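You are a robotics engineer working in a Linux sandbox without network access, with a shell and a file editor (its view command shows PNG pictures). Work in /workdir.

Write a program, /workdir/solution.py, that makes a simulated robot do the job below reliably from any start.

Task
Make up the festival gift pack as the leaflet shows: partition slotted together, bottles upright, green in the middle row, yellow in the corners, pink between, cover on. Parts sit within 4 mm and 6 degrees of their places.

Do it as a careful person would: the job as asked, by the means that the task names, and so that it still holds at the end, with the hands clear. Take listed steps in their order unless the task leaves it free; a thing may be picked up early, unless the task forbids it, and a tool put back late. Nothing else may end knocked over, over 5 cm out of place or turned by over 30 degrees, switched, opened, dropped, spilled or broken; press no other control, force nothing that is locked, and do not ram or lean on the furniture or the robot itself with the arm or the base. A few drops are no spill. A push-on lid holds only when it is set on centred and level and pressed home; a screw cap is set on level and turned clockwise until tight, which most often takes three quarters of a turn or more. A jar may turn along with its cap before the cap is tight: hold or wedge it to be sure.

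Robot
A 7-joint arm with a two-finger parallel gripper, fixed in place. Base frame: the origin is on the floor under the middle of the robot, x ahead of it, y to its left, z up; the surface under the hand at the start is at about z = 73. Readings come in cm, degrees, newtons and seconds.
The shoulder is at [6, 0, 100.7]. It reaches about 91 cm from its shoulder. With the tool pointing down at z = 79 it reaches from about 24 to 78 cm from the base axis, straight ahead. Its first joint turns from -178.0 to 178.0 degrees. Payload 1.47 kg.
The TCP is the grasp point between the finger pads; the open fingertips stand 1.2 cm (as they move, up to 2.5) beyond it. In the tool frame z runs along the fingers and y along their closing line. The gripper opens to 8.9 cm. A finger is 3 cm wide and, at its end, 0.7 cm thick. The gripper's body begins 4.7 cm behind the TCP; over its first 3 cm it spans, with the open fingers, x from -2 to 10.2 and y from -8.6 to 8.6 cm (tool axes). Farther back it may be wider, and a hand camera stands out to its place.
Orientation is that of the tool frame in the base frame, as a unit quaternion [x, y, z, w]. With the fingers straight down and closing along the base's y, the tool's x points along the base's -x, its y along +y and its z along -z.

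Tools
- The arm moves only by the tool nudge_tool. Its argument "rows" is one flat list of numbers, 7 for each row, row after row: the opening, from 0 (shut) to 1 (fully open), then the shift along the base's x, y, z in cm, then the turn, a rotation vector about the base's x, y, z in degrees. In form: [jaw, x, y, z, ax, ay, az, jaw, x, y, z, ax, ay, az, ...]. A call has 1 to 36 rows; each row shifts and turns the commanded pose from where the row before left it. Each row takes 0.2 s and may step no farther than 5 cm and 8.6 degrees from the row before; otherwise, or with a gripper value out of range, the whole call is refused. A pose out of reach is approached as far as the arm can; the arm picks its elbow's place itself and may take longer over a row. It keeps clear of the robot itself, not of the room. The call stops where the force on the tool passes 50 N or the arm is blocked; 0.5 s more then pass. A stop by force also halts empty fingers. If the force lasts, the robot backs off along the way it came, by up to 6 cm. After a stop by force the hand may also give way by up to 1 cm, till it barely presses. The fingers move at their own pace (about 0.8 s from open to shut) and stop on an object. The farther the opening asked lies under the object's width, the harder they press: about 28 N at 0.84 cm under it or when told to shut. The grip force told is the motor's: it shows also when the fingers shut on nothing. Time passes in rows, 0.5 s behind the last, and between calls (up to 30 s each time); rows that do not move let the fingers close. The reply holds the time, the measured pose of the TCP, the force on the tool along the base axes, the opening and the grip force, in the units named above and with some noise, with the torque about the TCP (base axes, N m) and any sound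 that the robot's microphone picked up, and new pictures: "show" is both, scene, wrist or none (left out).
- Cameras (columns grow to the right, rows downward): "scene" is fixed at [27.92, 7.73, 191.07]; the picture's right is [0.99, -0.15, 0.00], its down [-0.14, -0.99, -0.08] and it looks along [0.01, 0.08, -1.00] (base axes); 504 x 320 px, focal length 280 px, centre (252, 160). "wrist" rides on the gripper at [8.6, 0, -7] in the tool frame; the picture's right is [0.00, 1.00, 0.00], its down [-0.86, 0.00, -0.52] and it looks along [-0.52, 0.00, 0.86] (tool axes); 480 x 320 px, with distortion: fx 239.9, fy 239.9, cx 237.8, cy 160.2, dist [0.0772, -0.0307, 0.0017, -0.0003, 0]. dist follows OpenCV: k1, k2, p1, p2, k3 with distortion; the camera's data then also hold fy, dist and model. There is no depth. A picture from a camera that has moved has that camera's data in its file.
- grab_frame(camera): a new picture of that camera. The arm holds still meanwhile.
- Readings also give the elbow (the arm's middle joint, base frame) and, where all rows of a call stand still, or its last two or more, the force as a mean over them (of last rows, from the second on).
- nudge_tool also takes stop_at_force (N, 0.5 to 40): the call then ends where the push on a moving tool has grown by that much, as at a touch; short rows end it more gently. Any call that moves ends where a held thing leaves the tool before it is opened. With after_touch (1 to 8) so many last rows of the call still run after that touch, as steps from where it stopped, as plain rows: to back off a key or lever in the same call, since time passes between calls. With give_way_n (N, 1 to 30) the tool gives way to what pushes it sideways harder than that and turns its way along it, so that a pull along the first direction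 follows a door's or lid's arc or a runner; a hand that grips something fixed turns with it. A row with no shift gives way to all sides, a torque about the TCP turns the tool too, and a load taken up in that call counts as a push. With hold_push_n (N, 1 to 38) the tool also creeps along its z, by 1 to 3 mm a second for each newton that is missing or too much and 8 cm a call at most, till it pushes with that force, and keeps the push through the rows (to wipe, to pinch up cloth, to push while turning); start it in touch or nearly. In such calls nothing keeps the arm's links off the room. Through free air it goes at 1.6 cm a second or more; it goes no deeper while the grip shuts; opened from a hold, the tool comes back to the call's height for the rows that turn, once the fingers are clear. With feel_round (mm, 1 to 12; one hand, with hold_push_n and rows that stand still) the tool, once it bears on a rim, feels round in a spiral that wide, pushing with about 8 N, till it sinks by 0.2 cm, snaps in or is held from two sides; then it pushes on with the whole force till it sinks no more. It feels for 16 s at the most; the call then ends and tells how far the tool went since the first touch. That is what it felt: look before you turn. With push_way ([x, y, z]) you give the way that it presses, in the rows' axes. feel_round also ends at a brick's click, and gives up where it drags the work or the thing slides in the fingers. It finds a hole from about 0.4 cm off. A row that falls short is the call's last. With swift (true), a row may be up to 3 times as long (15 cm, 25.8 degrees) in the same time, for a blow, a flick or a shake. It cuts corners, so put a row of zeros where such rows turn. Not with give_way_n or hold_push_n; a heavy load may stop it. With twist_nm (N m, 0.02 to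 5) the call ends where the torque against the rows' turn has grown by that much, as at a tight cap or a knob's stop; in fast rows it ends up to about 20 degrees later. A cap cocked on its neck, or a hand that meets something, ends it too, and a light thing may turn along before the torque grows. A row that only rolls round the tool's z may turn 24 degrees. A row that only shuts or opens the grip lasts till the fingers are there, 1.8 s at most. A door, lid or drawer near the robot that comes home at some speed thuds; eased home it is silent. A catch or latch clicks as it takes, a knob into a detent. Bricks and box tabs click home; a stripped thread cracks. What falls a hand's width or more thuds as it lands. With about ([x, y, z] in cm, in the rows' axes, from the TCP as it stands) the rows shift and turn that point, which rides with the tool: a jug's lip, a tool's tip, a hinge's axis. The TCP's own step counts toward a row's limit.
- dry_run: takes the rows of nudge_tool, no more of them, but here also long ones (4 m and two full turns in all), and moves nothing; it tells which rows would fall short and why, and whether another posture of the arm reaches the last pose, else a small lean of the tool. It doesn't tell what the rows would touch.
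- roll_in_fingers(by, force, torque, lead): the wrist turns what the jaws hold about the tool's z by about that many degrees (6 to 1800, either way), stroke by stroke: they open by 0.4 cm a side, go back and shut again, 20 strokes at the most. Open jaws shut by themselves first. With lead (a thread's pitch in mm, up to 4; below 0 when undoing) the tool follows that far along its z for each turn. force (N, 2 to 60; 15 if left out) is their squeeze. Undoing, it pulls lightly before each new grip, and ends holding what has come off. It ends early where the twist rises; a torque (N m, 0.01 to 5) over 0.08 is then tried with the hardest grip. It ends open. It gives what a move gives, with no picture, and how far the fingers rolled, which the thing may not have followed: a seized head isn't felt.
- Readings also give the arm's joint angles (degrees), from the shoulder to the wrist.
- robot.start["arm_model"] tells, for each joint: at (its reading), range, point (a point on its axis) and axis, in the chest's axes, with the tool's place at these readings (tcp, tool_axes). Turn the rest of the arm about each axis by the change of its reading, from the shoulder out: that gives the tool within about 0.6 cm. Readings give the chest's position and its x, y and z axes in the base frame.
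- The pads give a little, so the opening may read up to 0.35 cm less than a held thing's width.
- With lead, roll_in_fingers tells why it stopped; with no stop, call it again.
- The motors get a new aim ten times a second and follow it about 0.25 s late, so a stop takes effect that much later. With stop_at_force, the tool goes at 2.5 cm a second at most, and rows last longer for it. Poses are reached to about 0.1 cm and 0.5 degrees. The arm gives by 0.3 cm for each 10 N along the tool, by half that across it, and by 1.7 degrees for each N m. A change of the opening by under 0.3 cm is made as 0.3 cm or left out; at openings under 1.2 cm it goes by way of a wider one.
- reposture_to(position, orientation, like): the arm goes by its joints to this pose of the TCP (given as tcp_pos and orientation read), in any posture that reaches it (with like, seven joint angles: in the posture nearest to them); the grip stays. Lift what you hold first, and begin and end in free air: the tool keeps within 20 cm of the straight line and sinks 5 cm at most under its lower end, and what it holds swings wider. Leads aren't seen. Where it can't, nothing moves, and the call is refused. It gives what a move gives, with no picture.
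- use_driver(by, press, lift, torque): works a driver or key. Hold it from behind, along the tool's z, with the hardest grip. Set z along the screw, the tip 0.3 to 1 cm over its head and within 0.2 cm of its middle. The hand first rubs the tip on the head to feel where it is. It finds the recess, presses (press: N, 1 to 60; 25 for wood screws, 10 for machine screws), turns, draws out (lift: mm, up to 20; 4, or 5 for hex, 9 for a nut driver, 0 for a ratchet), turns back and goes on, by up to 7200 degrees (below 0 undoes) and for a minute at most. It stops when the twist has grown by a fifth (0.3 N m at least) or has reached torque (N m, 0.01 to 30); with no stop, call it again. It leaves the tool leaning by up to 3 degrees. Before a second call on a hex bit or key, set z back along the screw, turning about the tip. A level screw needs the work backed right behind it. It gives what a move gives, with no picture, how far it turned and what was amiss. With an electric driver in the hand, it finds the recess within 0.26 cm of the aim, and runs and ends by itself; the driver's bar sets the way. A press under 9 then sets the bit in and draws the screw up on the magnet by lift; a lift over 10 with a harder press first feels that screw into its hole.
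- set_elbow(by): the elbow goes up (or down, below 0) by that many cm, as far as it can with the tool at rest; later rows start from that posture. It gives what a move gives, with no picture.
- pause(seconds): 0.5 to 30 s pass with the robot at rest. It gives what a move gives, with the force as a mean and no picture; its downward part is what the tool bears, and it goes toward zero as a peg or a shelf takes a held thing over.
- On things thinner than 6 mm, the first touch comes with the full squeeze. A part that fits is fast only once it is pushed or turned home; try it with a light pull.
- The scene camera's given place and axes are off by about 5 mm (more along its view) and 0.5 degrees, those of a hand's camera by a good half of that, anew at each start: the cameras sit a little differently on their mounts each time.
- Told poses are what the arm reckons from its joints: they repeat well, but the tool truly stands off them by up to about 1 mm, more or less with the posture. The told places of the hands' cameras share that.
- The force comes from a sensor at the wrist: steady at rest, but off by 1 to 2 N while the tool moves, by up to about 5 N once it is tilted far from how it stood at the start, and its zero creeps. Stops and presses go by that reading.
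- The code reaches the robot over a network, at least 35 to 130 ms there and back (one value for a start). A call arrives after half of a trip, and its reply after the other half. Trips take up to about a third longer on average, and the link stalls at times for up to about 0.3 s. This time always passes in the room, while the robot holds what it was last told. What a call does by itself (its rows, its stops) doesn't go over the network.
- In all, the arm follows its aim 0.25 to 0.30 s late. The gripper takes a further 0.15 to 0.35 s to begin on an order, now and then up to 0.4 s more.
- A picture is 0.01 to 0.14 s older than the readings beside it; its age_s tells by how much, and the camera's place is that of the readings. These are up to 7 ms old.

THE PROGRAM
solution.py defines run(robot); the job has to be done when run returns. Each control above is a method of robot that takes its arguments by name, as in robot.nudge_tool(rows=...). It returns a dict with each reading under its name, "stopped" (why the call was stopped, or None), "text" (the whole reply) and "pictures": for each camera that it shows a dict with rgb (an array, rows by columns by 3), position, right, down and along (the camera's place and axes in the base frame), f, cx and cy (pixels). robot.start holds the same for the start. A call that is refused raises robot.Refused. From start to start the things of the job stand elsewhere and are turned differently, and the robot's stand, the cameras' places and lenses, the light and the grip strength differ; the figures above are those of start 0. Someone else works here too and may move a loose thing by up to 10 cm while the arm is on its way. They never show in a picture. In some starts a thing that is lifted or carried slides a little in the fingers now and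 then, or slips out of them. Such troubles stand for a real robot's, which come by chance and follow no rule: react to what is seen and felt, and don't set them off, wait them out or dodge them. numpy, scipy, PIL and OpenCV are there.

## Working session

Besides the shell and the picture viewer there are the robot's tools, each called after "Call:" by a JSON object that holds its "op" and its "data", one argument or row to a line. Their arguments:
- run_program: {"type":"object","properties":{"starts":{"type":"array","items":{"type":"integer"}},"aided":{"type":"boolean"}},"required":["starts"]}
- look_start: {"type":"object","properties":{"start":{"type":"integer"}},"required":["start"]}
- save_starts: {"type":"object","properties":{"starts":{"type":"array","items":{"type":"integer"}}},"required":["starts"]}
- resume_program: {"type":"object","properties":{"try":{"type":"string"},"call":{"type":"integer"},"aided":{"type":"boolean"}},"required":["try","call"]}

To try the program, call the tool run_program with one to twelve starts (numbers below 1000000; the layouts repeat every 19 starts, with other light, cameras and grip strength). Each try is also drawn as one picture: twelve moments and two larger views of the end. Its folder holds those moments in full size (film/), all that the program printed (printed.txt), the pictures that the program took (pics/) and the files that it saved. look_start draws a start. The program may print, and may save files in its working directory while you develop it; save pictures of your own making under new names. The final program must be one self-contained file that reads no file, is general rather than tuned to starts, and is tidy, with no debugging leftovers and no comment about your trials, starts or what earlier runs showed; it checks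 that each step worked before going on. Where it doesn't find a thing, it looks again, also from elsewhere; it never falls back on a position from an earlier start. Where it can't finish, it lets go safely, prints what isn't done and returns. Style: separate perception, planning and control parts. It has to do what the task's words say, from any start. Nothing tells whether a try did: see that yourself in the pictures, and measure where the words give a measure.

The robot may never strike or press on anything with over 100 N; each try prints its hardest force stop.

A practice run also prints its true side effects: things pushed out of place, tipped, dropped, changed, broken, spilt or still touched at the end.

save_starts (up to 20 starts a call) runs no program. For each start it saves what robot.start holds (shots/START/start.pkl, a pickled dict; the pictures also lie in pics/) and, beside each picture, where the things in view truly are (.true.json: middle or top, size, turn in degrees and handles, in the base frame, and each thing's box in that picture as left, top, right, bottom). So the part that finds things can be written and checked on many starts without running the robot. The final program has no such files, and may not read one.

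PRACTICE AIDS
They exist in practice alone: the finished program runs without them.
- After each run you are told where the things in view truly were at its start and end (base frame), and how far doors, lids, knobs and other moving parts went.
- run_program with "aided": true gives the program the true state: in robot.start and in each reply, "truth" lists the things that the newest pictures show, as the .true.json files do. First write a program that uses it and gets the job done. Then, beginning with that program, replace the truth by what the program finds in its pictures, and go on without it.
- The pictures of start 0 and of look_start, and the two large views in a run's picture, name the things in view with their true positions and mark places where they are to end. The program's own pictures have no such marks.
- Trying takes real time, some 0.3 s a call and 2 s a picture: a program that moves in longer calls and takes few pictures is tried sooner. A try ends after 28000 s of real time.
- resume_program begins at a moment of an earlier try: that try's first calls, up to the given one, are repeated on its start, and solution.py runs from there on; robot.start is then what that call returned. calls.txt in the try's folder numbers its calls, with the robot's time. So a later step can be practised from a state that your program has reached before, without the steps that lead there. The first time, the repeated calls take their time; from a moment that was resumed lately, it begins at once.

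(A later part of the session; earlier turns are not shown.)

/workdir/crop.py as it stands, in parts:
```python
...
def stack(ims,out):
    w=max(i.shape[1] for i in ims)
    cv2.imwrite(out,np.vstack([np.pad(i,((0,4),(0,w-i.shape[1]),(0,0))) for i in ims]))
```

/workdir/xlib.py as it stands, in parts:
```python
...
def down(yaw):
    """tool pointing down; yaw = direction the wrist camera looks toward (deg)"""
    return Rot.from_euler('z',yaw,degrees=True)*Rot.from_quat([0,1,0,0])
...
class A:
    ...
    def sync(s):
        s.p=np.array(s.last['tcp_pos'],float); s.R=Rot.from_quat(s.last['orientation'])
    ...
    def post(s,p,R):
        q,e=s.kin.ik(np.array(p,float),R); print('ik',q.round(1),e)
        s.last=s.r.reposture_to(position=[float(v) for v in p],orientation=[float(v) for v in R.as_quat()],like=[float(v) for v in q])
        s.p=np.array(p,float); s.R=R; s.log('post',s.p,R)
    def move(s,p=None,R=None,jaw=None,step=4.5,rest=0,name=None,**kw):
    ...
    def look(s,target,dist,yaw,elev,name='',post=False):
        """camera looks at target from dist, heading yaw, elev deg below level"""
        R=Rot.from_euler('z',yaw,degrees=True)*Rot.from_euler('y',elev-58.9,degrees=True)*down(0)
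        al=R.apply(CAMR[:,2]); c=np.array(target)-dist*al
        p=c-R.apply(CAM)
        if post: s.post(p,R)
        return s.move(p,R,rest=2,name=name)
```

View /workdir/v/a.png

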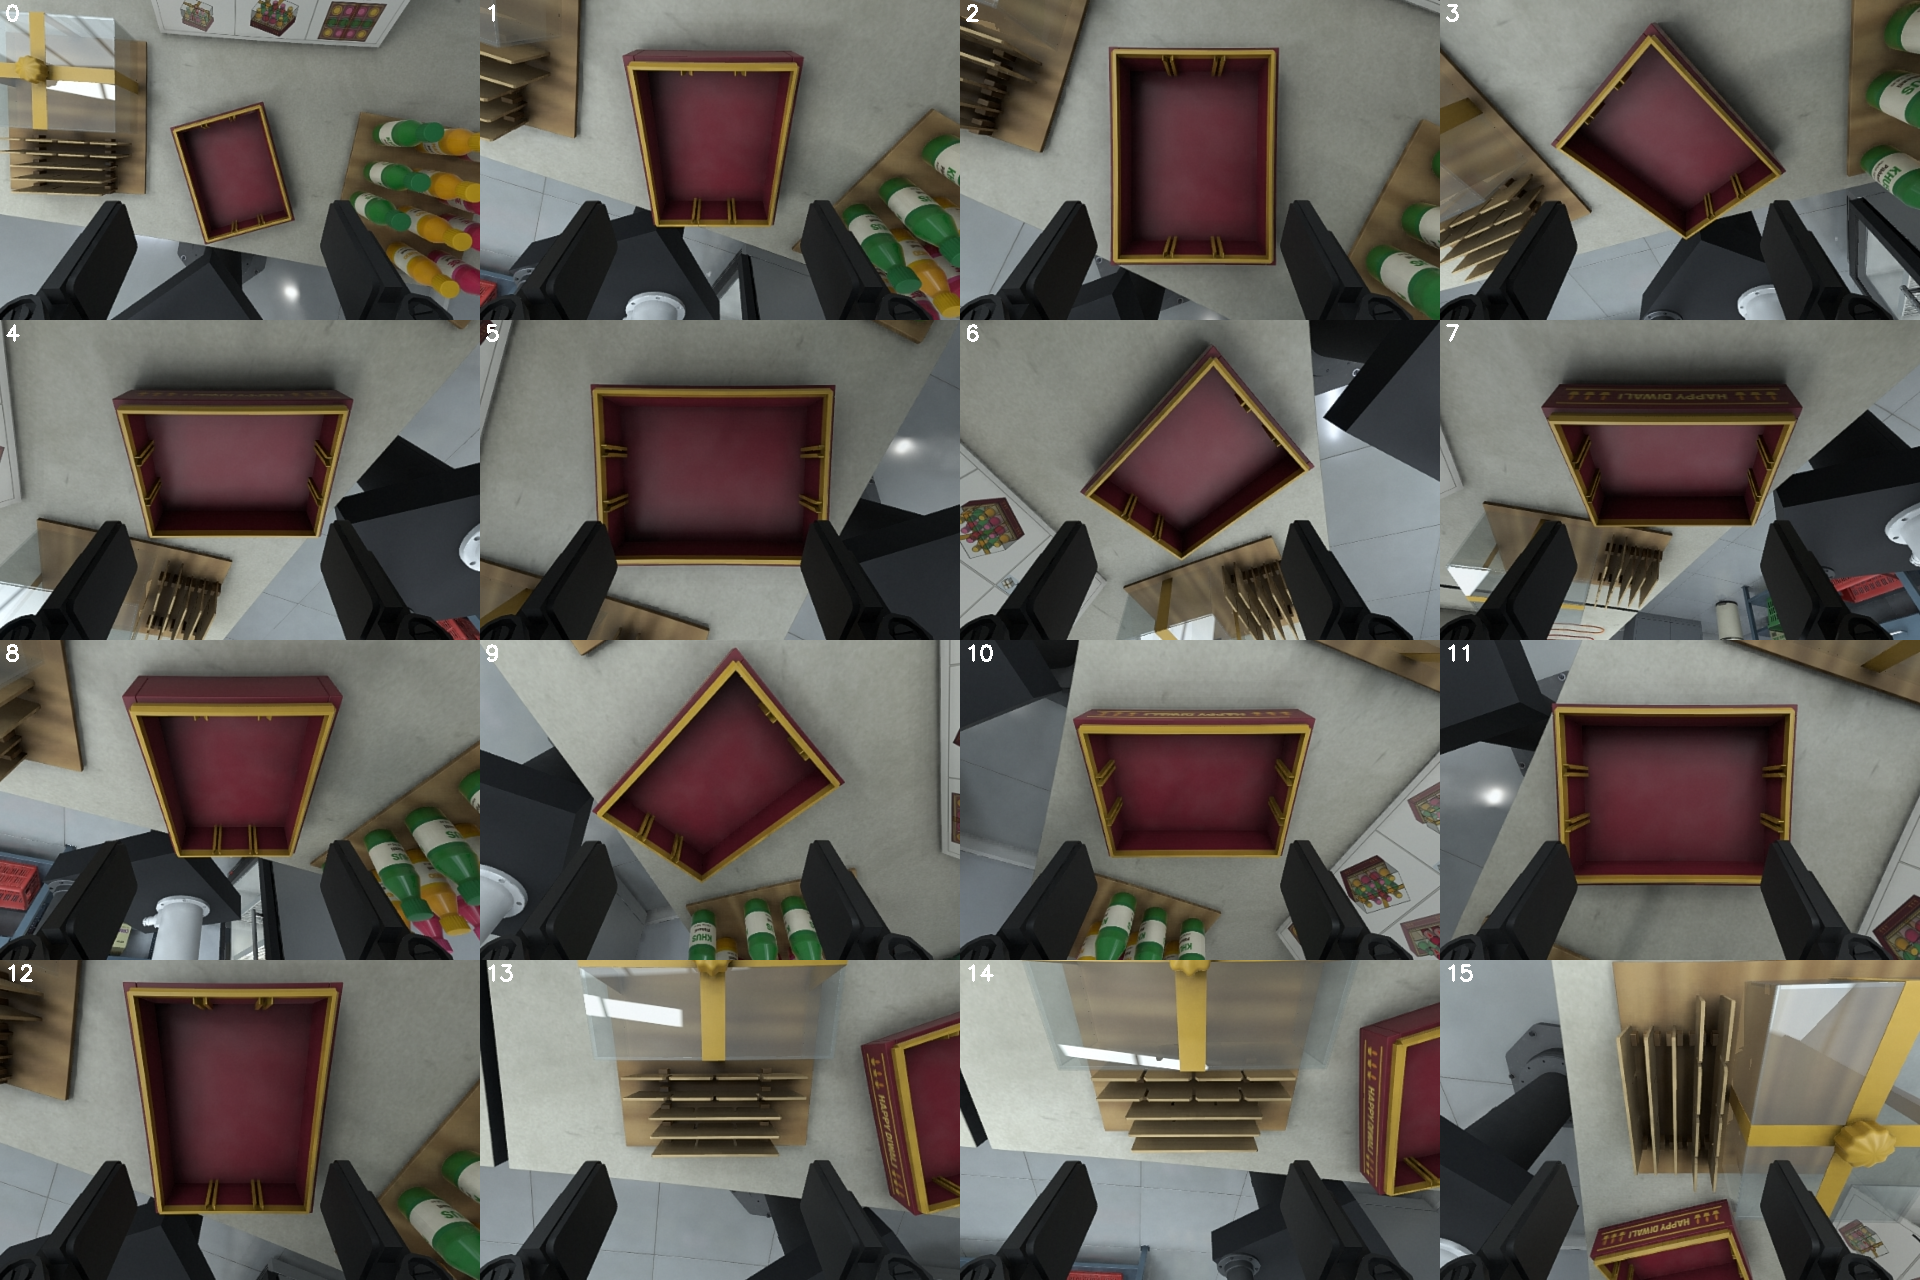

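View /workdir/v/b.png

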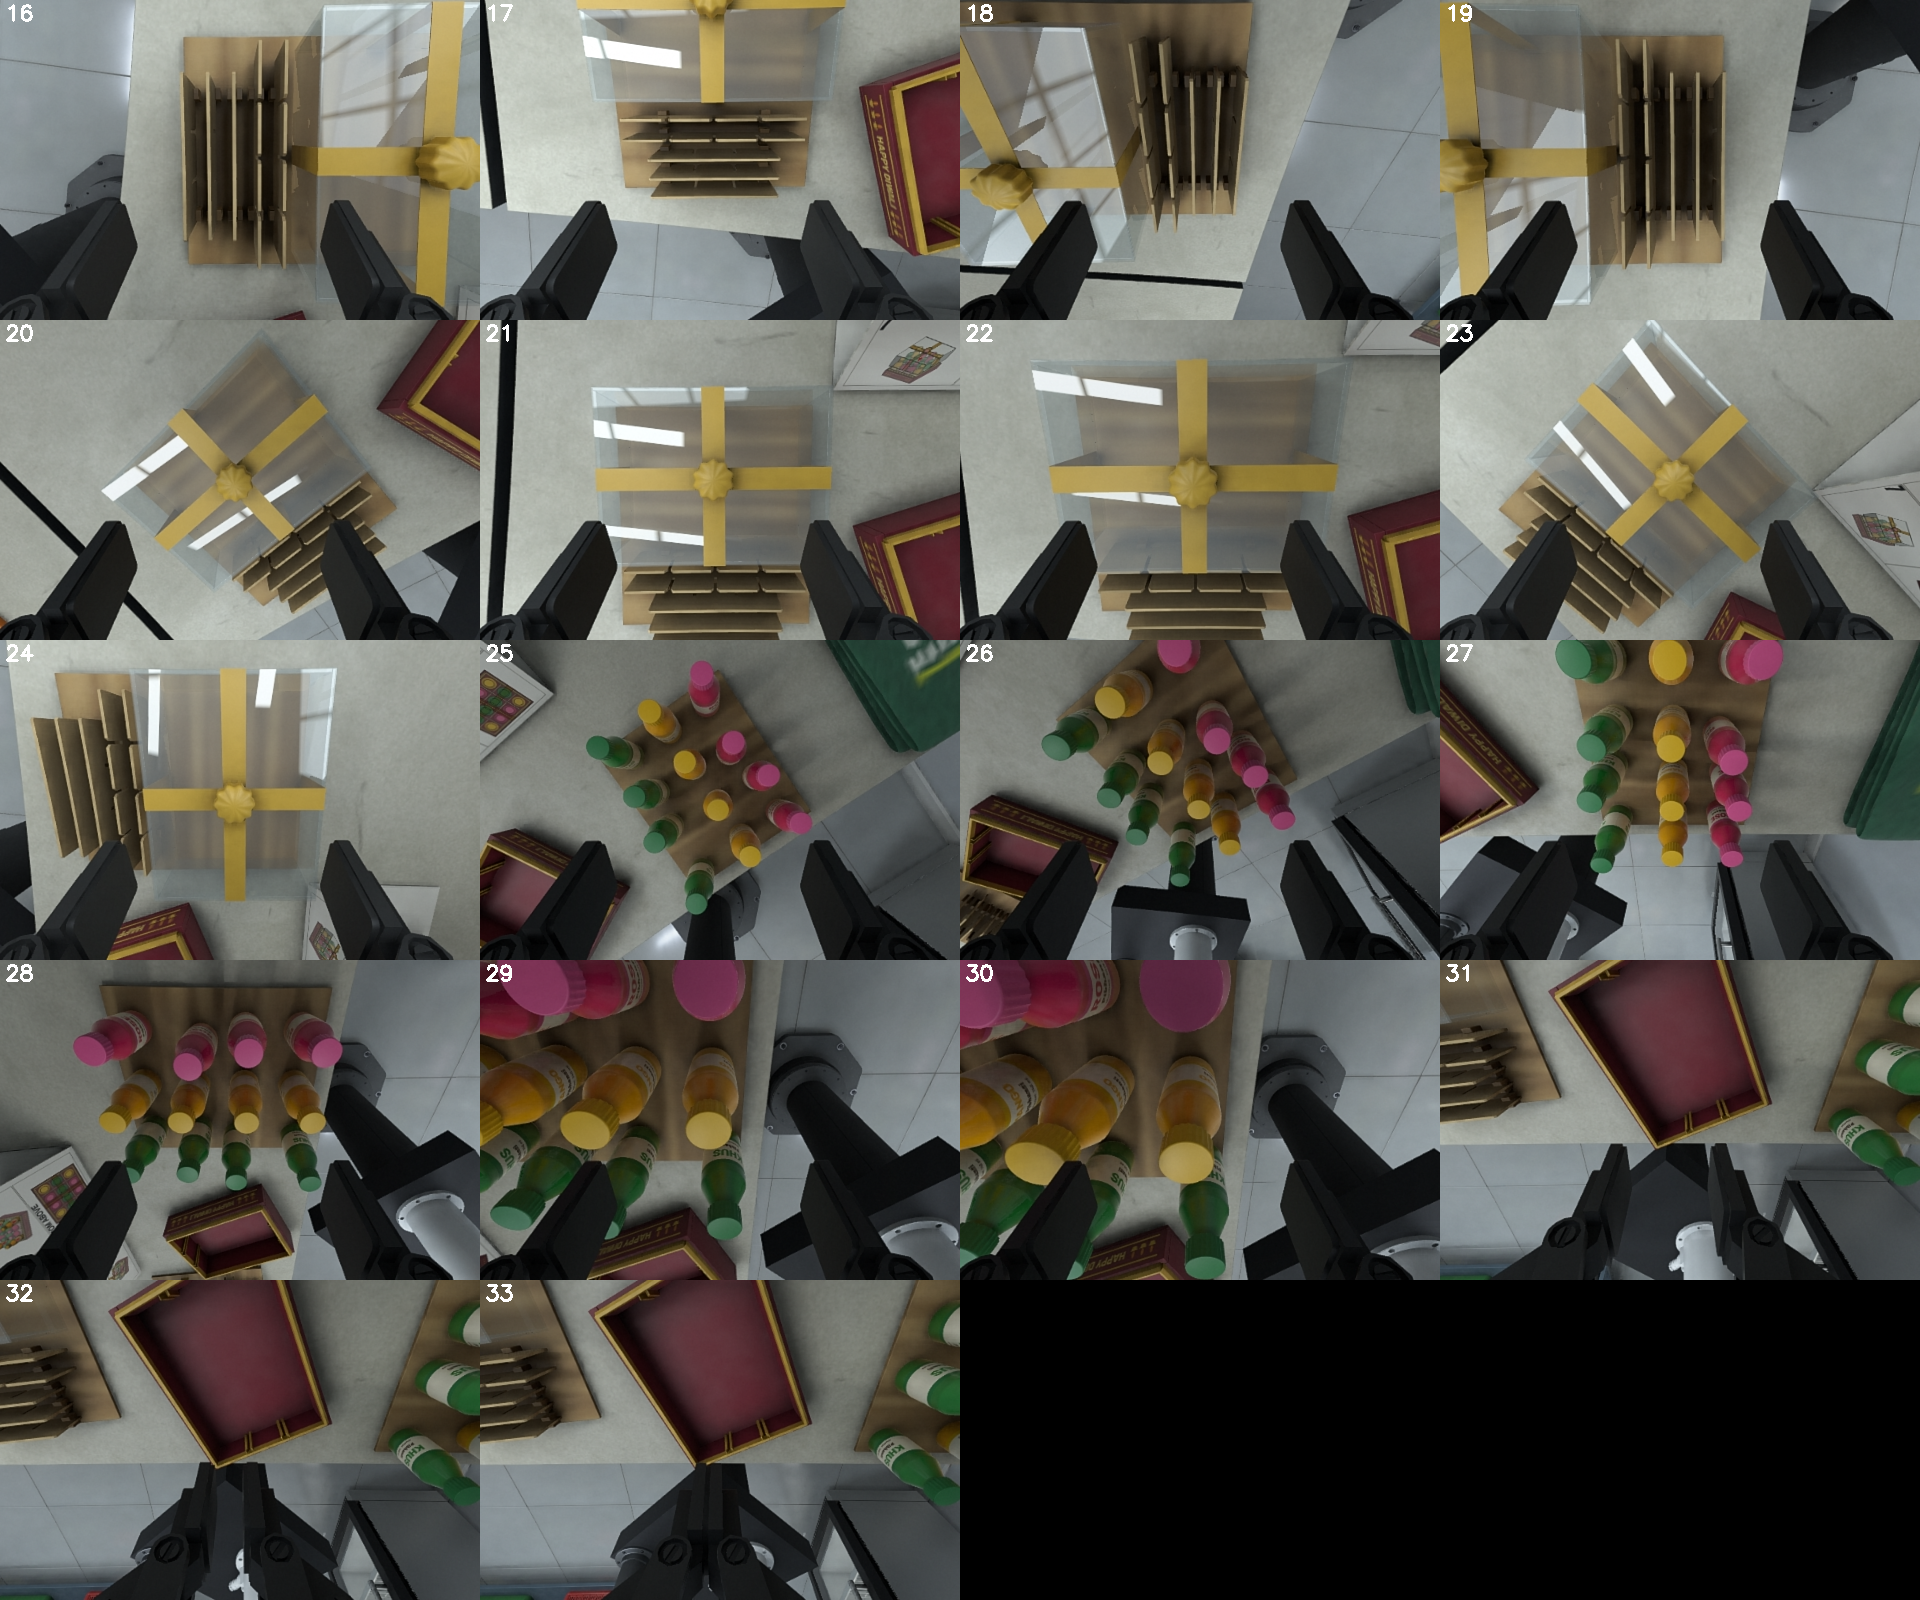

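```bash
cd /workdir; python3 - <<'E'
import pickle,numpy as np,cv2
from scipy.spatial.transform import Rotation as Rot
np.set_printoptions(suppress=True,linewidth=200)
S=pickle.load(open('/workdir/runs/004_start0/shots.pkl','rb'))
A=[];b=[]
for k,(n,r) in enumerate(S):
    p=r['pictures']['wrist']; R=Rot.from_quat(r['orientation'])
    A.append(np.hstack([R.as_matrix(),np.eye(3)])); b.append(p['position']-np.array(r['tcp_pos']))
x=np.linalg.lstsq(np.vstack(A),np.hstack(b),rcond=None)[0]; print(x)
for k,(n,r) in enumerate(S):
    p=r['pictures']['wrist']; R=Rot.from_quat(r['orientation'])
    C=Rot.from_matrix(np.array([p['right'],p['down'],p['along']]).T)
    print(k,n,(b[k]-R.apply([8.6,0,-7])).round(3),(b[k]-A[k]@x).round(3),(R.inv()*C).as_euler('zyx',degrees=True).round(2), r['tcp_pos'],r['joint angles'])
E
```

```text
[ 8.6216313  -0.00153075 -6.99814955  0.07688524 -0.06810894 -0.02904702]
0 survey [ 0.094 -0.049 -0.034] [ 0.007  0.002 -0.012] [ 90.07 -31.21  -0.02] [32.84, 35.69, 112.7] [50.4, -25.9, 1.7, 125.1, 2.6, 54.7, -4.1]
1 box [ 0.107 -0.054 -0.054] [ 0.025 -0.007 -0.023] [ 90.01 -31.1    0.08] [33.48, 40.59, 96.67] [52.1, 4.0, 3.9, 112.4, -0.4, 63.6, -15.0]
2 box [ 0.086 -0.06   0.003] [ 0.005 -0.011  0.023] [ 90.09 -31.07   0.07] [30.21, 31.03, 93.68] [56.9, -28.8, -7.5, 159.7, 17.5, 22.6, -36.2]
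3 box [ 0.101 -0.056 -0.049] [ 0.006  0.001 -0.018] [ 90.05 -31.21   0.06] [37.48, 36.99, 96.66] [41.0, 3.3, 8.9, 113.2, -0.8, 63.7, 24.2]
4 box [ 0.086 -0.081 -0.031] [-0.012 -0.007  0.   ] [ 90.04 -31.17   0.13] [36.79, 32.19, 94.95] [38.6, -3.7, 7.7, 124.1, 0.3, 59.3, 65.2]
5 box [ 0.088 -0.077 -0.02 ] [-0.009 -0.003  0.001] [ 90.16 -31.15   0.03] [28.86, 34.86, 91.78] [44.3, -7.8, 23.5, 136.4, -29.1, 52.8, 104.8]
6 box [ 0.075 -0.079 -0.034] [-0.013  0.007 -0.003] [ 90.05 -31.15   0.07] [34.28, 27.87, 96.63] [35.2, -13.7, 8.8, 131.3, 2.2, 62.4, 106.6]
7 box [ 0.106 -0.065 -0.023] [0.009 0.008 0.013] [ 89.95 -31.19  -0.03] [40.48, 30.9, 92.97] [33.8, 6.7, 2.9, 114.5, 12.2, 67.2, 50.3]
8 box [ 0.069 -0.033 -0.004] [-0.014  0.015  0.032] [ 90.01 -31.11  -0.04] [34.44, 43.34, 92.96] [46.3, 22.6, 14.3, 92.4, -8.1, 79.5, -8.2]
9 box [ 0.068 -0.054 -0.01 ] [ 0.002 -0.004  0.021] [ 90.05 -31.05   0.06] [28.68, 39.25, 94.91] [40.5, -2.1, 19.3, 122.3, 0.7, 59.6, -56.3]
10 box [ 0.063 -0.077 -0.044] [ 0.007 -0.015 -0.013] [ 90.08 -31.21  -0.08] [25.71, 35.95, 94.86] [43.1, -10.6, 17.3, 131.0, 3.8, 59.2, -102.6]
11 box [ 0.043 -0.042 -0.023] [-0.014  0.021 -0.001] [ 89.98 -31.18  -0.  ] [33.63, 33.22, 91.78] [34.5, 6.1, 4.9, 118.5, 22.6, 71.1, -131.9]
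12 box [ 0.076 -0.055 -0.033] [-0.006 -0.008 -0.006] [ 90.05 -31.07  -0.04] [31.59, 35.11, 91.92] [33.4, -10.6, 18.9, 139.2, 10.7, 40.8, -26.0]
13 strips [ 0.072 -0.07  -0.026] [-0.017 -0.019 -0.001] [ 90.15 -31.11   0.08] [7.36, 53.84, 97.61] [41.4, 6.5, 52.3, 114.5, -20.3, 50.6, 52.5]
14 strips [ 0.092 -0.054 -0.018] [ 0.003 -0.004  0.013] [ 90.09 -31.02   0.1 ] [10.07, 57.33, 95.85] [49.2, 27.1, 46.0, 91.1, -20.4, 70.3, 46.9]
15 strips [ 0.063 -0.019 -0.027] [0.004 0.037 0.004] [ 90.18 -31.13   0.07] [3.75, 55.41, 93.29] [40.9, 32.6, 63.6, 98.4, -30.9, 68.8, -29.3]
16 strips [ 0.047 -0.042 -0.023] [-0.013  0.015 -0.002] [ 89.98 -31.12  -0.04] [8.88, 51.43, 91.6] [0.0, 36.3, 85.2, 125.7, -21.1, 38.7, -47.2]
17 strips [ 0.071 -0.042 -0.036] [-0.018  0.008 -0.011] [ 89.99 -31.15   0.04] [7.41, 53.89, 97.6] [27.9, 10.4, 67.6, 114.0, -26.4, 52.3, 56.7]
18 strips [ 0.102 -0.052 -0.046] [ 0.008  0.028 -0.015] [ 89.97 -31.13   0.  ] [9.8, 50.73, 93.25] [38.6, 14.2, 50.8, 111.2, -12.7, 60.4, 132.9]
19 strips [ 0.104 -0.061 -0.014] [0.01  0.019 0.007] [ 90.12 -31.17   0.02] [4.67, 54.76, 91.5] [72.2, 39.5, 39.7, 77.6, -37.6, 94.8, 152.8]
20 cover [ 0.112 -0.039 -0.008] [0.015 0.024 0.017] [ 90.06 -31.1    0.02] [16.61, 65.4, 98.65] [60.3, 43.9, 46.1, 63.1, -46.3, 84.2, 92.3]
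21 cover [ 0.089 -0.035 -0.041] [ 0.     0.017 -0.02 ] [ 89.95 -31.07   0.06] [14.6, 63.3, 96.51] [38.6, 30.4, 57.9, 98.8, -54.1, 52.8, 66.2]
22 cover [ 0.072 -0.071 -0.027] [-0.017 -0.02  -0.002] [ 90.08 -31.01   0.04] [15.5, 64.45, 92.83] [42.9, 40.2, 55.8, 88.6, -49.3, 60.4, 59.0]
23 cover [ 0.066 -0.045 -0.017] [-0.007  0.003  0.005] [ 90.12 -31.11   0.08] [16.36, 63.97, 96.65] [24.4, 45.4, 73.7, 94.3, -48.6, 54.4, 10.3]
24 cover [ 0.054 -0.067  0.013] [-0.005 -0.011  0.037] [ 90.04 -31.11  -0.03] [16.26, 65.25, 96.61] [35.0, 57.9, 76.1, 71.7, -44.5, 76.2, -41.3]
25 bottles [ 0.085 -0.046 -0.03 ] [-0.011  0.017 -0.009] [ 90.04 -31.1    0.13] [54.11, 7.48, 107.61] [-87.2, 51.6, 120.9, 122.0, -58.2, 69.7, 38.6]
26 bottles [ 0.113 -0.074 -0.057] [ 0.015 -0.011 -0.026] [ 89.98 -31.14  -0.01] [62.63, 9.03, 104.49] [-41.0, 45.2, 83.0, 76.6, -44.8, 94.3, 24.6]
27 bottles [ 0.106 -0.076 -0.025] [ 0.015 -0.024  0.006] [ 90.12 -31.09   0.07] [60.01, 12.02, 102.82] [-44.5, 49.2, 91.2, 85.0, -49.3, 93.9, -2.3]
28 bottles [ 0.082 -0.11  -0.028] [-0.011 -0.027  0.003] [ 90.02 -31.23  -0.  ] [60.03, 3.79, 102.73] [-55.2, 35.6, 81.1, 89.7, -35.5, 85.1, 72.4]
29 bottle [ 0.132 -0.08  -0.038] [ 0.039  0.003 -0.007] [ 89.98 -31.2    0.02] [49.07, 1.62, 91.77] [-88.6, 36.1, 100.3, 127.4, -39.7, 66.0, 77.6]
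30 bottle [ 0.102 -0.1   -0.018] [ 0.009 -0.017  0.013] [ 90.  -31.2  -0. ] [49.1, 1.6, 88.77] [-85.8, 35.6, 95.0, 129.6, -41.6, 61.3, 78.4]
31 jaw [ 0.084 -0.063 -0.039] [-0.007 -0.011 -0.008] [ 89.99 -31.13  -0.02] [31.15, 34.06, 99.76] [-46.6, 32.8, 113.4, 121.0, -30.9, 75.4, 34.0]
32 jaw [ 0.084 -0.063 -0.039] [-0.007 -0.011 -0.008] [ 89.99 -31.13  -0.02] [31.15, 34.06, 99.76] [-46.6, 32.8, 113.4, 121.0, -30.9, 75.4, 34.0]
33 jaw [ 0.094 -0.063 -0.039] [ 0.003 -0.011 -0.008] [ 89.99 -31.13  -0.02] [31.15, 34.06, 99.76] [-46.6, 32.8, 113.4, 121.0, -30.9, 75.4, 34.0]
```

```bash
cd /workdir; cat > g1.py <<'E'
import pickle,numpy as np,cv2
from scipy.spatial.transform import Rotation as Rot
from scipy.optimize import least_squares
from scipy.ndimage import map_coordinates, gaussian_filter1d
np.set_printoptions(suppress=True,linewidth=200,precision=3)
C0=np.array([8.62,0,-7.0]); s_,c_=0.5172,0.8559
R0=np.array([[0,1,0],[-c_,0,-s_],[-s_,0,c_]]).T
class V:
    def __init__(s,r):
        p=r['pictures']['wrist']; s.rgb=p['rgb'].astype(np.float32); s.p=np.array(r['tcp_pos'])
        s.R=Rot.from_matrix(np.array([p['right'],p['down'],p['along']]).T@R0.T).as_matrix(); s.pic=p
    def cam(s,m): return s.p+s.R@(C0+m[:3]), s.R@R0@Rot.from_rotvec(m[3:6],degrees=True).as_matrix()
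    def proj(s,P,m):
        c,R=s.cam(m); q=(P-c)@R; x=q[...,0]/q[...,2]; y=q[...,1]/q[...,2]; k1,k2,p1,p2,k3=s.pic['dist']; r2=x*x+y*y; g=1+k1*r2+k2*r2*r2
        f=s.pic['f']*(1+(m[6] if len(m)>6 else 0))
        return np.stack([f*(x*g+2*p1*x*y+p2*(r2+2*x*x))+s.pic['cx']-0.5, f*(y*g+p1*(r2+2*y*y)+2*p2*x*y)+s.pic['cy']-0.5],-1)
    def ray(s,uv,m):
        K=np.array([[s.pic['f'],0,s.pic['cx']-0.5],[0,s.pic['f'],s.pic['cy']-0.5],[0,0,1]])
        n=cv2.undistortPoints(np.array(uv,float).reshape(-1,1,2),K,s.pic['dist'])[:,0]
        c,R=s.cam(m); return c,np.c_[n,np.ones(len(n))]@R.T
def rz(a): a=np.radians(a); return np.array([[np.cos(a),-np.sin(a),0],[np.sin(a),np.cos(a),0],[0,0,1]])
def find(v,F,P,N,m,w):
    u=v.proj(P,m); T=np.cross(N,[0,0,1.]); t=v.proj(P+.1*T,m)-u; n=np.c_[-t[:,1],t[:,0]]; n/=np.linalg.norm(n,axis=1)[:,None]
    n*=np.sign(((v.proj(P+.1*N,m)-u)*n).sum(1))[:,None]
    s=np.arange(-w-2,w+2.01,.25); q=u[:,None]+s[None,:,None]*n[:,None]
    pr=map_coordinates(F,[q[...,1],q[...,0]],order=1,mode='nearest')
    g=-gaussian_filter1d(pr,2.5,axis=1,order=1)*4; g[:,:8]=g[:,-8:]=-1e3
    k=g.argmax(1); i=np.arange(len(k)); a,b,c=g[i,k-1],g[i,k],g[i,k+1]
    ok=(k>8)&(k<len(s)-9)&(b>4)&(u[:,0]>3)&(u[:,0]<476)&(u[:,1]>3)&(u[:,1]<316)
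    d=s[k]+.25*.5*(a-c)/(a-2*b+c-1e-9)
    return u+d[:,None]*n,n,ok
def ortho(v,m,pose,z,hx,hy,sc):
    X,Y=np.meshgrid(np.arange(-hx,hx,1/sc),np.arange(hy,-hy,-1/sc))
    P=np.stack([X,Y,0*X],-1)@rz(pose[2]).T+[pose[0],pose[1],z]
    u=v.proj(P,m).astype(np.float32); return cv2.remap(v.rgb,u[...,0],u[...,1],cv2.INTER_CUBIC)
S=pickle.load(open('/workdir/runs/004_start0/shots.pkl','rb')); VS=[V(r) for n,r in S]
if __name__=='__main__':
    # params: mount6, box x y yaw, a(23.1/2) b ledge z ; cover x y yaw z halfw la lb
    def boxpts(x,side):
        a,b,z=x[9:12]; t=np.linspace(-.9,.9,30)
        N=np.array([[1,0,0],[0,1,0],[-1,0,0],[0,-1,0]][side],float); T=np.cross([0,0,1],N); h,l=(a,b) if side%2==0 else (b,a)
        P=N*h+t[:,None]*l*T+[0,0,z]; return P@rz(x[8]).T+[x[6],x[7],0],np.tile(N@rz(x[8]).T,(30,1))
    def covpts(x):
        z,hw,la,lb=x[15:19]; P=[];N=[]
        for k in range(4):
            D=np.array([[1,0,0],[0,1,0],[-1,0,0],[0,-1,0]][k],float); T=np.cross([0,0,1],D); L=la if k%2==0 else lb
            for sg in(1,-1):
                for t in np.linspace(3.5,10.9 if k%2==0 else 8.3,10): P.append(D*t+sg*hw*T); N.append(sg*T)
            for t in (-.5,0,.5): P.append(D*L+t*T); N.append(D)
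        return (np.array(P)+[0,0,z])@rz(x[14]).T+[x[12],x[13],0],np.array(N)@rz(x[14]).T
    x=np.array([0,0,0,0,0,0,31.3,34.1,71,11.55,8.9,78,16.3,65.4,-38,82.8,1,11.45,8.8,0])
    mm=lambda x:np.r_[x[:6],x[19]]
    for w in (7,5,3,2,2):
        obs=[]
        for k in range(0,13):
            v=VS[k]; F=-(v.rgb[...,1]); c,_=v.cam(x); loc=(c-[x[6],x[7],0])@rz(x[8])
            for side in range(4):
                h=x[9] if side%2==0 else x[10]; d=[loc[0],loc[1],-loc[0],-loc[1]][side]
                if d>h-.5 or (h-d)/(loc[2]-78)>.45: continue
                P,N=boxpts(x,side); u,n,ok=find(v,F,P,N,mm(x),w); obs.append((v,side,u,n,ok))
        for k in (20,21,22,23,24):
            v=VS[k]; F=(v.rgb[...,0]+v.rgb[...,1])/2-v.rgb[...,2]; P,N=covpts(x); u,n,ok=find(v,F,P,N,mm(x),w+1); obs.append((v,-1,u,n,ok))
        def res(x):
            cp=covpts(x)[0]
            return np.hstack([(((v.proj(boxpts(x,s)[0] if s>=0 else cp,mm(x))-u)*n).sum(1))[ok] for v,s,u,n,ok in obs]+[x[19]*1e4])
        r=least_squares(res,x,loss='cauchy',f_scale=.3 if w<4 else 1); x=r.x
        print(w,len(r.fun),np.median(abs(r.fun)),x)
    J=r.jac; print(np.sqrt(np.diag(np.linalg.inv(J.T@J)))*.3)
    cp=covpts(x)[0]
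    for v,s,u,n,ok in obs:
        e=(((v.proj(boxpts(x,s)[0] if s>=0 else cp,mm(x))-u)*n).sum(1))[ok]; print(VS.index(v),s,ok.sum(),np.median(e).round(2),np.std(e).round(2),end=' | ')
    np.save('x0.npy',x)
E
python3 g1.py
```

```text
7 920 0.15062730585525086 [ -0.638   0.381   0.631   0.196   0.015   1.425  31.609  34.007  69.521  11.25    8.264  77.964  16.198  65.369 -39.109  82.654   1.078  11.178   8.604  -0.   ]
5 982 0.13218959178616524 [ -0.625   0.398   0.544   0.277  -0.02    1.469  31.606  34.004  69.465  11.283   8.265  78.057  16.199  65.365 -39.148  82.656   1.081  11.217   8.629  -0.   ]
3 1003 0.14616578115931916 [ -0.436   0.402   0.463  -0.014  -0.014   1.497  31.614  34.014  69.42   11.34    8.337  78.009  16.203  65.371 -39.177  82.648   1.091  11.309   8.704  -0.   ]
2 1027 0.14530280466282017 [ -0.334   0.4     0.36   -0.089   0.003   1.463  31.618  34.013  69.457  11.398   8.377  78.025  16.206  65.372 -39.143  82.633   1.098  11.384   8.763  -0.   ]
2 1027 0.14400454468152485 [ -0.323   0.401   0.349  -0.096   0.003   1.459  31.619  34.013  69.461  11.404   8.382  78.026  16.206  65.373 -39.139  82.632   1.099  11.392   8.769  -0.   ]
[0.031 0.012 0.047 0.032 0.024 0.119 0.004 0.004 0.11  0.02  0.015 0.022 0.005 0.004 0.119 0.031 0.003 0.027 0.022 0.   ]
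0 0 30 -0.83 0.08 | 0 1 30 -0.0 0.09 | 0 2 30 0.12 0.11 | 0 3 30 -0.01 0.07 | 1 1 30 -0.05 0.18 | 1 3 30 -0.05 0.15 | 2 0 30 0.05 0.07 | 2 1 30 0.17 0.15 | 2 3 30 -0.09 0.11 | 3 0 30 0.33 0.11 | 5 1 26 -0.39 0.23 | 5 3 30 -0.08 0.11 | 6 2 30 -0.1 0.14 | 8 1 30 -0.32 0.35 | 9 0 30 0.04 0.08 | 11 1 30 0.21 0.07 | 12 0 30 -0.43 0.08 | 12 1 30 -0.05 0.1 | 12 3 30 0.2 0.1 | 20 -1 92 0.1 0.43 | 21 -1 92 0.03 0.13 | 22 -1 92 0.02 0.33 | 23 -1 92 -0.02 0.12 | 24 -1 92 -0.02 0.15 | 
```

```bash
cd /workdir; ls; cat > e3.py <<'E'
def run(robot):
    a=A(robot)
    a.move([42,22,112])
    a.post([35,35,112],down(225))
    B=np.array([31.3,34.1,78.])
    def at(yaw,el,d,dx,dy,name='box'):
        h=np.radians(yaw); f=np.array([np.cos(h),np.sin(h),0]); l=np.array([-np.sin(h),np.cos(h),0])
        a.sync(); a.look(B+dx*f+dy*l,d,yaw,el,name)
    for v in [(251,59,30,0,0),(251,59,30,0,12),(251,59,30,0,-12),(251,80,28,0,10),(251,80,28,0,-10),(161,59,30,0,8),(161,59,30,0,-8),(161,80,26,0,0),(341,59,30,0,8),(341,59,30,0,-8),(251,59,45,0,0)]:
        at(*v)
    a.sync(); a.post([35,35,105],down(251))
    # close views of the far short wall and a corner
    u=np.array([np.cos(np.radians(71)),np.sin(np.radians(71)),0]); w=np.array([-u[1],u[0],0])
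    for t,d,yaw,el in [(B+10.5*u,14,251,75),(B+10.5*u,15,251,55),(B+10.5*u+7.8*w,14,251,70),(B+10.5*u+7.8*w,15,251,45),(B-10*u+2.65*w,17,251,59),(B+7.8*w,15,341,70),(B+10.5*u,14,161,70)]:
        a.sync(); a.move(a.p+[0,0,3]); a.sync(); a.look(t,d,yaw,el,'close')
    a.sync(); a.move(a.p+[0,0,10])
E
cat xlib.py e3.py > solution.py
```

```text
crop.py
e1.py
e2.py
g1.py
mont.py
pics
runs
shots
solution.py
start0
v
x0.npy
xlib.py
```

Call:
{"op": "run_program", "data": {
  "starts": [0]
}}

```text
start 0: the program ran to its end; ended at 58 s after 29 calls; force stops 0; side effects: none; picture: runs/005_start0/film.png
truly, at the start (base frame, cm): gift pack base middle [31.3, 34.1, 76.0], turned 71.0 degrees; gift pack cover middle [16.3, 65.4, 79.5], turned -38.0 degrees; long partition strip middle [8.3, 55.0, 76.8], turned -38.0 degrees; long partition strip middle [9.7, 56.8, 76.8], turned -38.0 degrees; short partition strip middle [4.1, 49.6, 76.8], turned -38.0 degrees; short partition strip middle [5.5, 51.4, 76.8], turned -38.0 degrees; short partition strip middle [6.9, 53.2, 76.8], turned -38.0 degrees; mango sherbet bottle middle [49.2, 1.7, 80.0], turned 72.0 degrees; rose sherbet bottle middle [54.8, -4.0, 80.0], turned 63.0 degrees; rose sherbet bottle middle [60.3, 1.3, 80.0], turned 45.0 degrees; mango sherbet bottle middle [54.6, 7.0, 80.0], turned 54.0 degrees; khus sherbet bottle middle [41.6, 7.7, 80.0], turned -62.0 degrees; khus sherbet bottle middle [48.9, 14.6, 80.0], turned 51.0 degrees; khus sherbet bottle middle [54.5, 18.0, 80.0], turned 45.0 degrees; khus sherbet bottle middle [59.9, 23.4, 80.0], turned 27.0 degrees; mango sherbet bottle middle [60.1, 12.3, 80.0], turned 36.0 degrees
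truly, at the end (base frame, cm): gift pack base middle [31.3, 34.1, 76.0], turned 71.0 degrees; gift pack cover middle [16.3, 65.4, 79.5], turned -38.0 degrees; long partition strip middle [8.3, 55.0, 76.8], turned -38.0 degrees; long partition strip middle [9.7, 56.8, 76.8], turned -38.0 degrees; short partition strip middle [4.1, 49.6, 76.8], turned -38.0 degrees; short partition strip middle [5.5, 51.4, 76.8], turned -38.0 degrees; short partition strip middle [6.9, 53.2, 76.8], turned -38.0 degrees; mango sherbet bottle middle [49.2, 1.7, 80.0], turned 72.0 degrees; rose sherbet bottle middle [54.8, -4.0, 80.0], turned 63.0 degrees; rose sherbet bottle middle [60.3, 1.3, 80.0], turned 45.0 degrees; mango sherbet bottle middle [54.6, 7.0, 80.0], turned 54.0 degrees; khus sherbet bottle middle [41.6, 7.7, 80.0], turned -62.0 degrees; khus sherbet bottle middle [48.9, 14.6, 80.0], turned 51.0 degrees; khus sherbet bottle middle [54.5, 18.0, 80.0], turned 45.0 degrees; khus sherbet bottle middle [59.9, 23.4, 80.0], turned 27.0 degrees; mango sherbet bottle middle [60.1, 12.3, 80.0], turned 36.0 degrees
rce: [-0.45, 1.06, 0.42]', "joints allow a turn about the tool's z of: [190.0, -210.0]"]
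move  [26.55 44.46 85.65] err [ 0.01 -0.02 -0.03] rot 0.0 F [-0.3, 0.7, 0.5] T [-0.1, -0.03, -0.02] gap 8.88 0.0 t 42.9 q [57.7, 6.4, 7.2, 132.9, 0.2, 29.5, -6.4] None
    ["joints allow a turn about the tool's z of: [180.0, -170.0]"]
move close [27.53 47.11 83.88] err [ 0.04 -0.03  0.  ] rot 0.32 F [-0.4, -0.6, 0.0] T [0.09, -0.06, 0.01] gap 8.88 0.0 t 44.7 q [60.0, 28.1, 6.8, 99.1, -4.3, 67.0, -2.4] None
    ['mean force: [-0.32, -0.62, 0.05]', "joints allow a turn about the tool's z of: [190.0, -200.0]"]
move  [27.57 47.08 86.88] err [-0.06 -0.03 -0.06] rot 0.16 F [-0.3, -1.0, -0.1] T [0.13, -0.05, 0.0] gap 8.88 0.1 t 45.6 q [59.8, 25.7, 7.1, 97.6, -4.1, 70.8, -2.6] None
    ["joints allow a turn about the tool's z of: [190.0, -200.0]"]
move close [25.59 25.67 85.56] err [0.04 0.04 0.03] rot 0.16 F [-0.3, 0.3, 0.3] T [-0.04, -0.02, 0.0] gap 8.88 0.1 t 47.7 q [53.7, -18.4, -1.1, 155.7, -0.5, 42.5, -18.0] None
    ['mean force: [-0.29, -0.4, 0.24]', "joints allow a turn about the tool's z of: [220.0, -200.0]"]
move  [25.63 25.71 88.59] err [0.   0.01 0.06] rot 0.0 F [0.1, 0.4, 0.2] T [-0.06, 0.02, -0.01] gap 8.88 0.0 t 48.7 q [53.5, -22.5, -0.9, 153.3, -0.5, 49.0, -18.1] None
    ["joints allow a turn about the tool's z of: [220.0, -200.0]"]
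move close [25.78 36.   83.57] err [-0.07 -0.    0.02] rot 0.22 F [0.1, -0.3, -0.5] T [0.06, 0.03, -0.01] gap 8.88 0.0 t 51.9 q [66.1, 2.8, -9.1, 137.3, 16.0, 43.7, -116.1] None
    ['mean force: [0.06, -0.09, -0.66]', "joints allow a turn about the tool's z of: [290.0, -60.0]"]
move  [25.71 36.   86.59] err [ 0.02 -0.11 -0.01] rot 0.16 F [0.0, -0.3, -0.6] T [0.05, 0.03, -0.02] gap 8.88 0.1 t 52.8 q [65.6, -1.0, -9.0, 136.0, 13.9, 48.5, -114.0] None
    ["joints allow a turn about the tool's z of: [290.0, -60.0]"]
move close [32.54 44.78 82.63] err [-2.09 -2.83  1.21] rot 56.1 F [-0.2, -0.4, 0.3] T [0.06, -0.02, 0.0] gap 8.88 0.1 t 57.0 q [2.5, 97.9, 108.1, 108.4, -91.6, 120.5, -175.3] None
    ['out of reach, approached as far as the arm can: row 16 (row 16: joint 7 at its end (1 is at the shoulder); short by 0.5 cm and 7.0 degrees)', "joints allow a turn about the tool's z of: [350.0, 0.0]"]
move  [30.45 41.95 93.84] err [-0.1   0.    0.01] rot 0.09 F [-0.2, -0.3, 0.2] T [0.04, -0.02, -0.01] gap 8.88 0.0 t 58.3 q [7.1, 89.1, 117.0, 100.8, -83.0, 127.2, -175.0] None
    ["joints allow a turn about the tool's z of: [360.0, 0.0]"]
```

```bash
cd /workdir; python3 - <<'E'
import pickle,numpy as np,cv2
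S=pickle.load(open('/workdir/runs/005_start0/shots.pkl','rb'))
ims=[]
for k in (11,12,13,14,15,16):
    im=np.clip(S[k][1]['pictures']['wrist']['rgb'][...,::-1]*1.3,0,255).astype(np.uint8); im=cv2.resize(im,None,fx=2,fy=2,interpolation=cv2.INTER_CUBIC); cv2.putText(im,str(k),(5,20),0,0.7,(255,255,255),2); ims.append(im[:480])
cv2.imwrite('v/a.png',np.vstack([np.hstack(ims[i:i+2]) for i in range(0,6,2)]))
E
```

```text
(no output)
```

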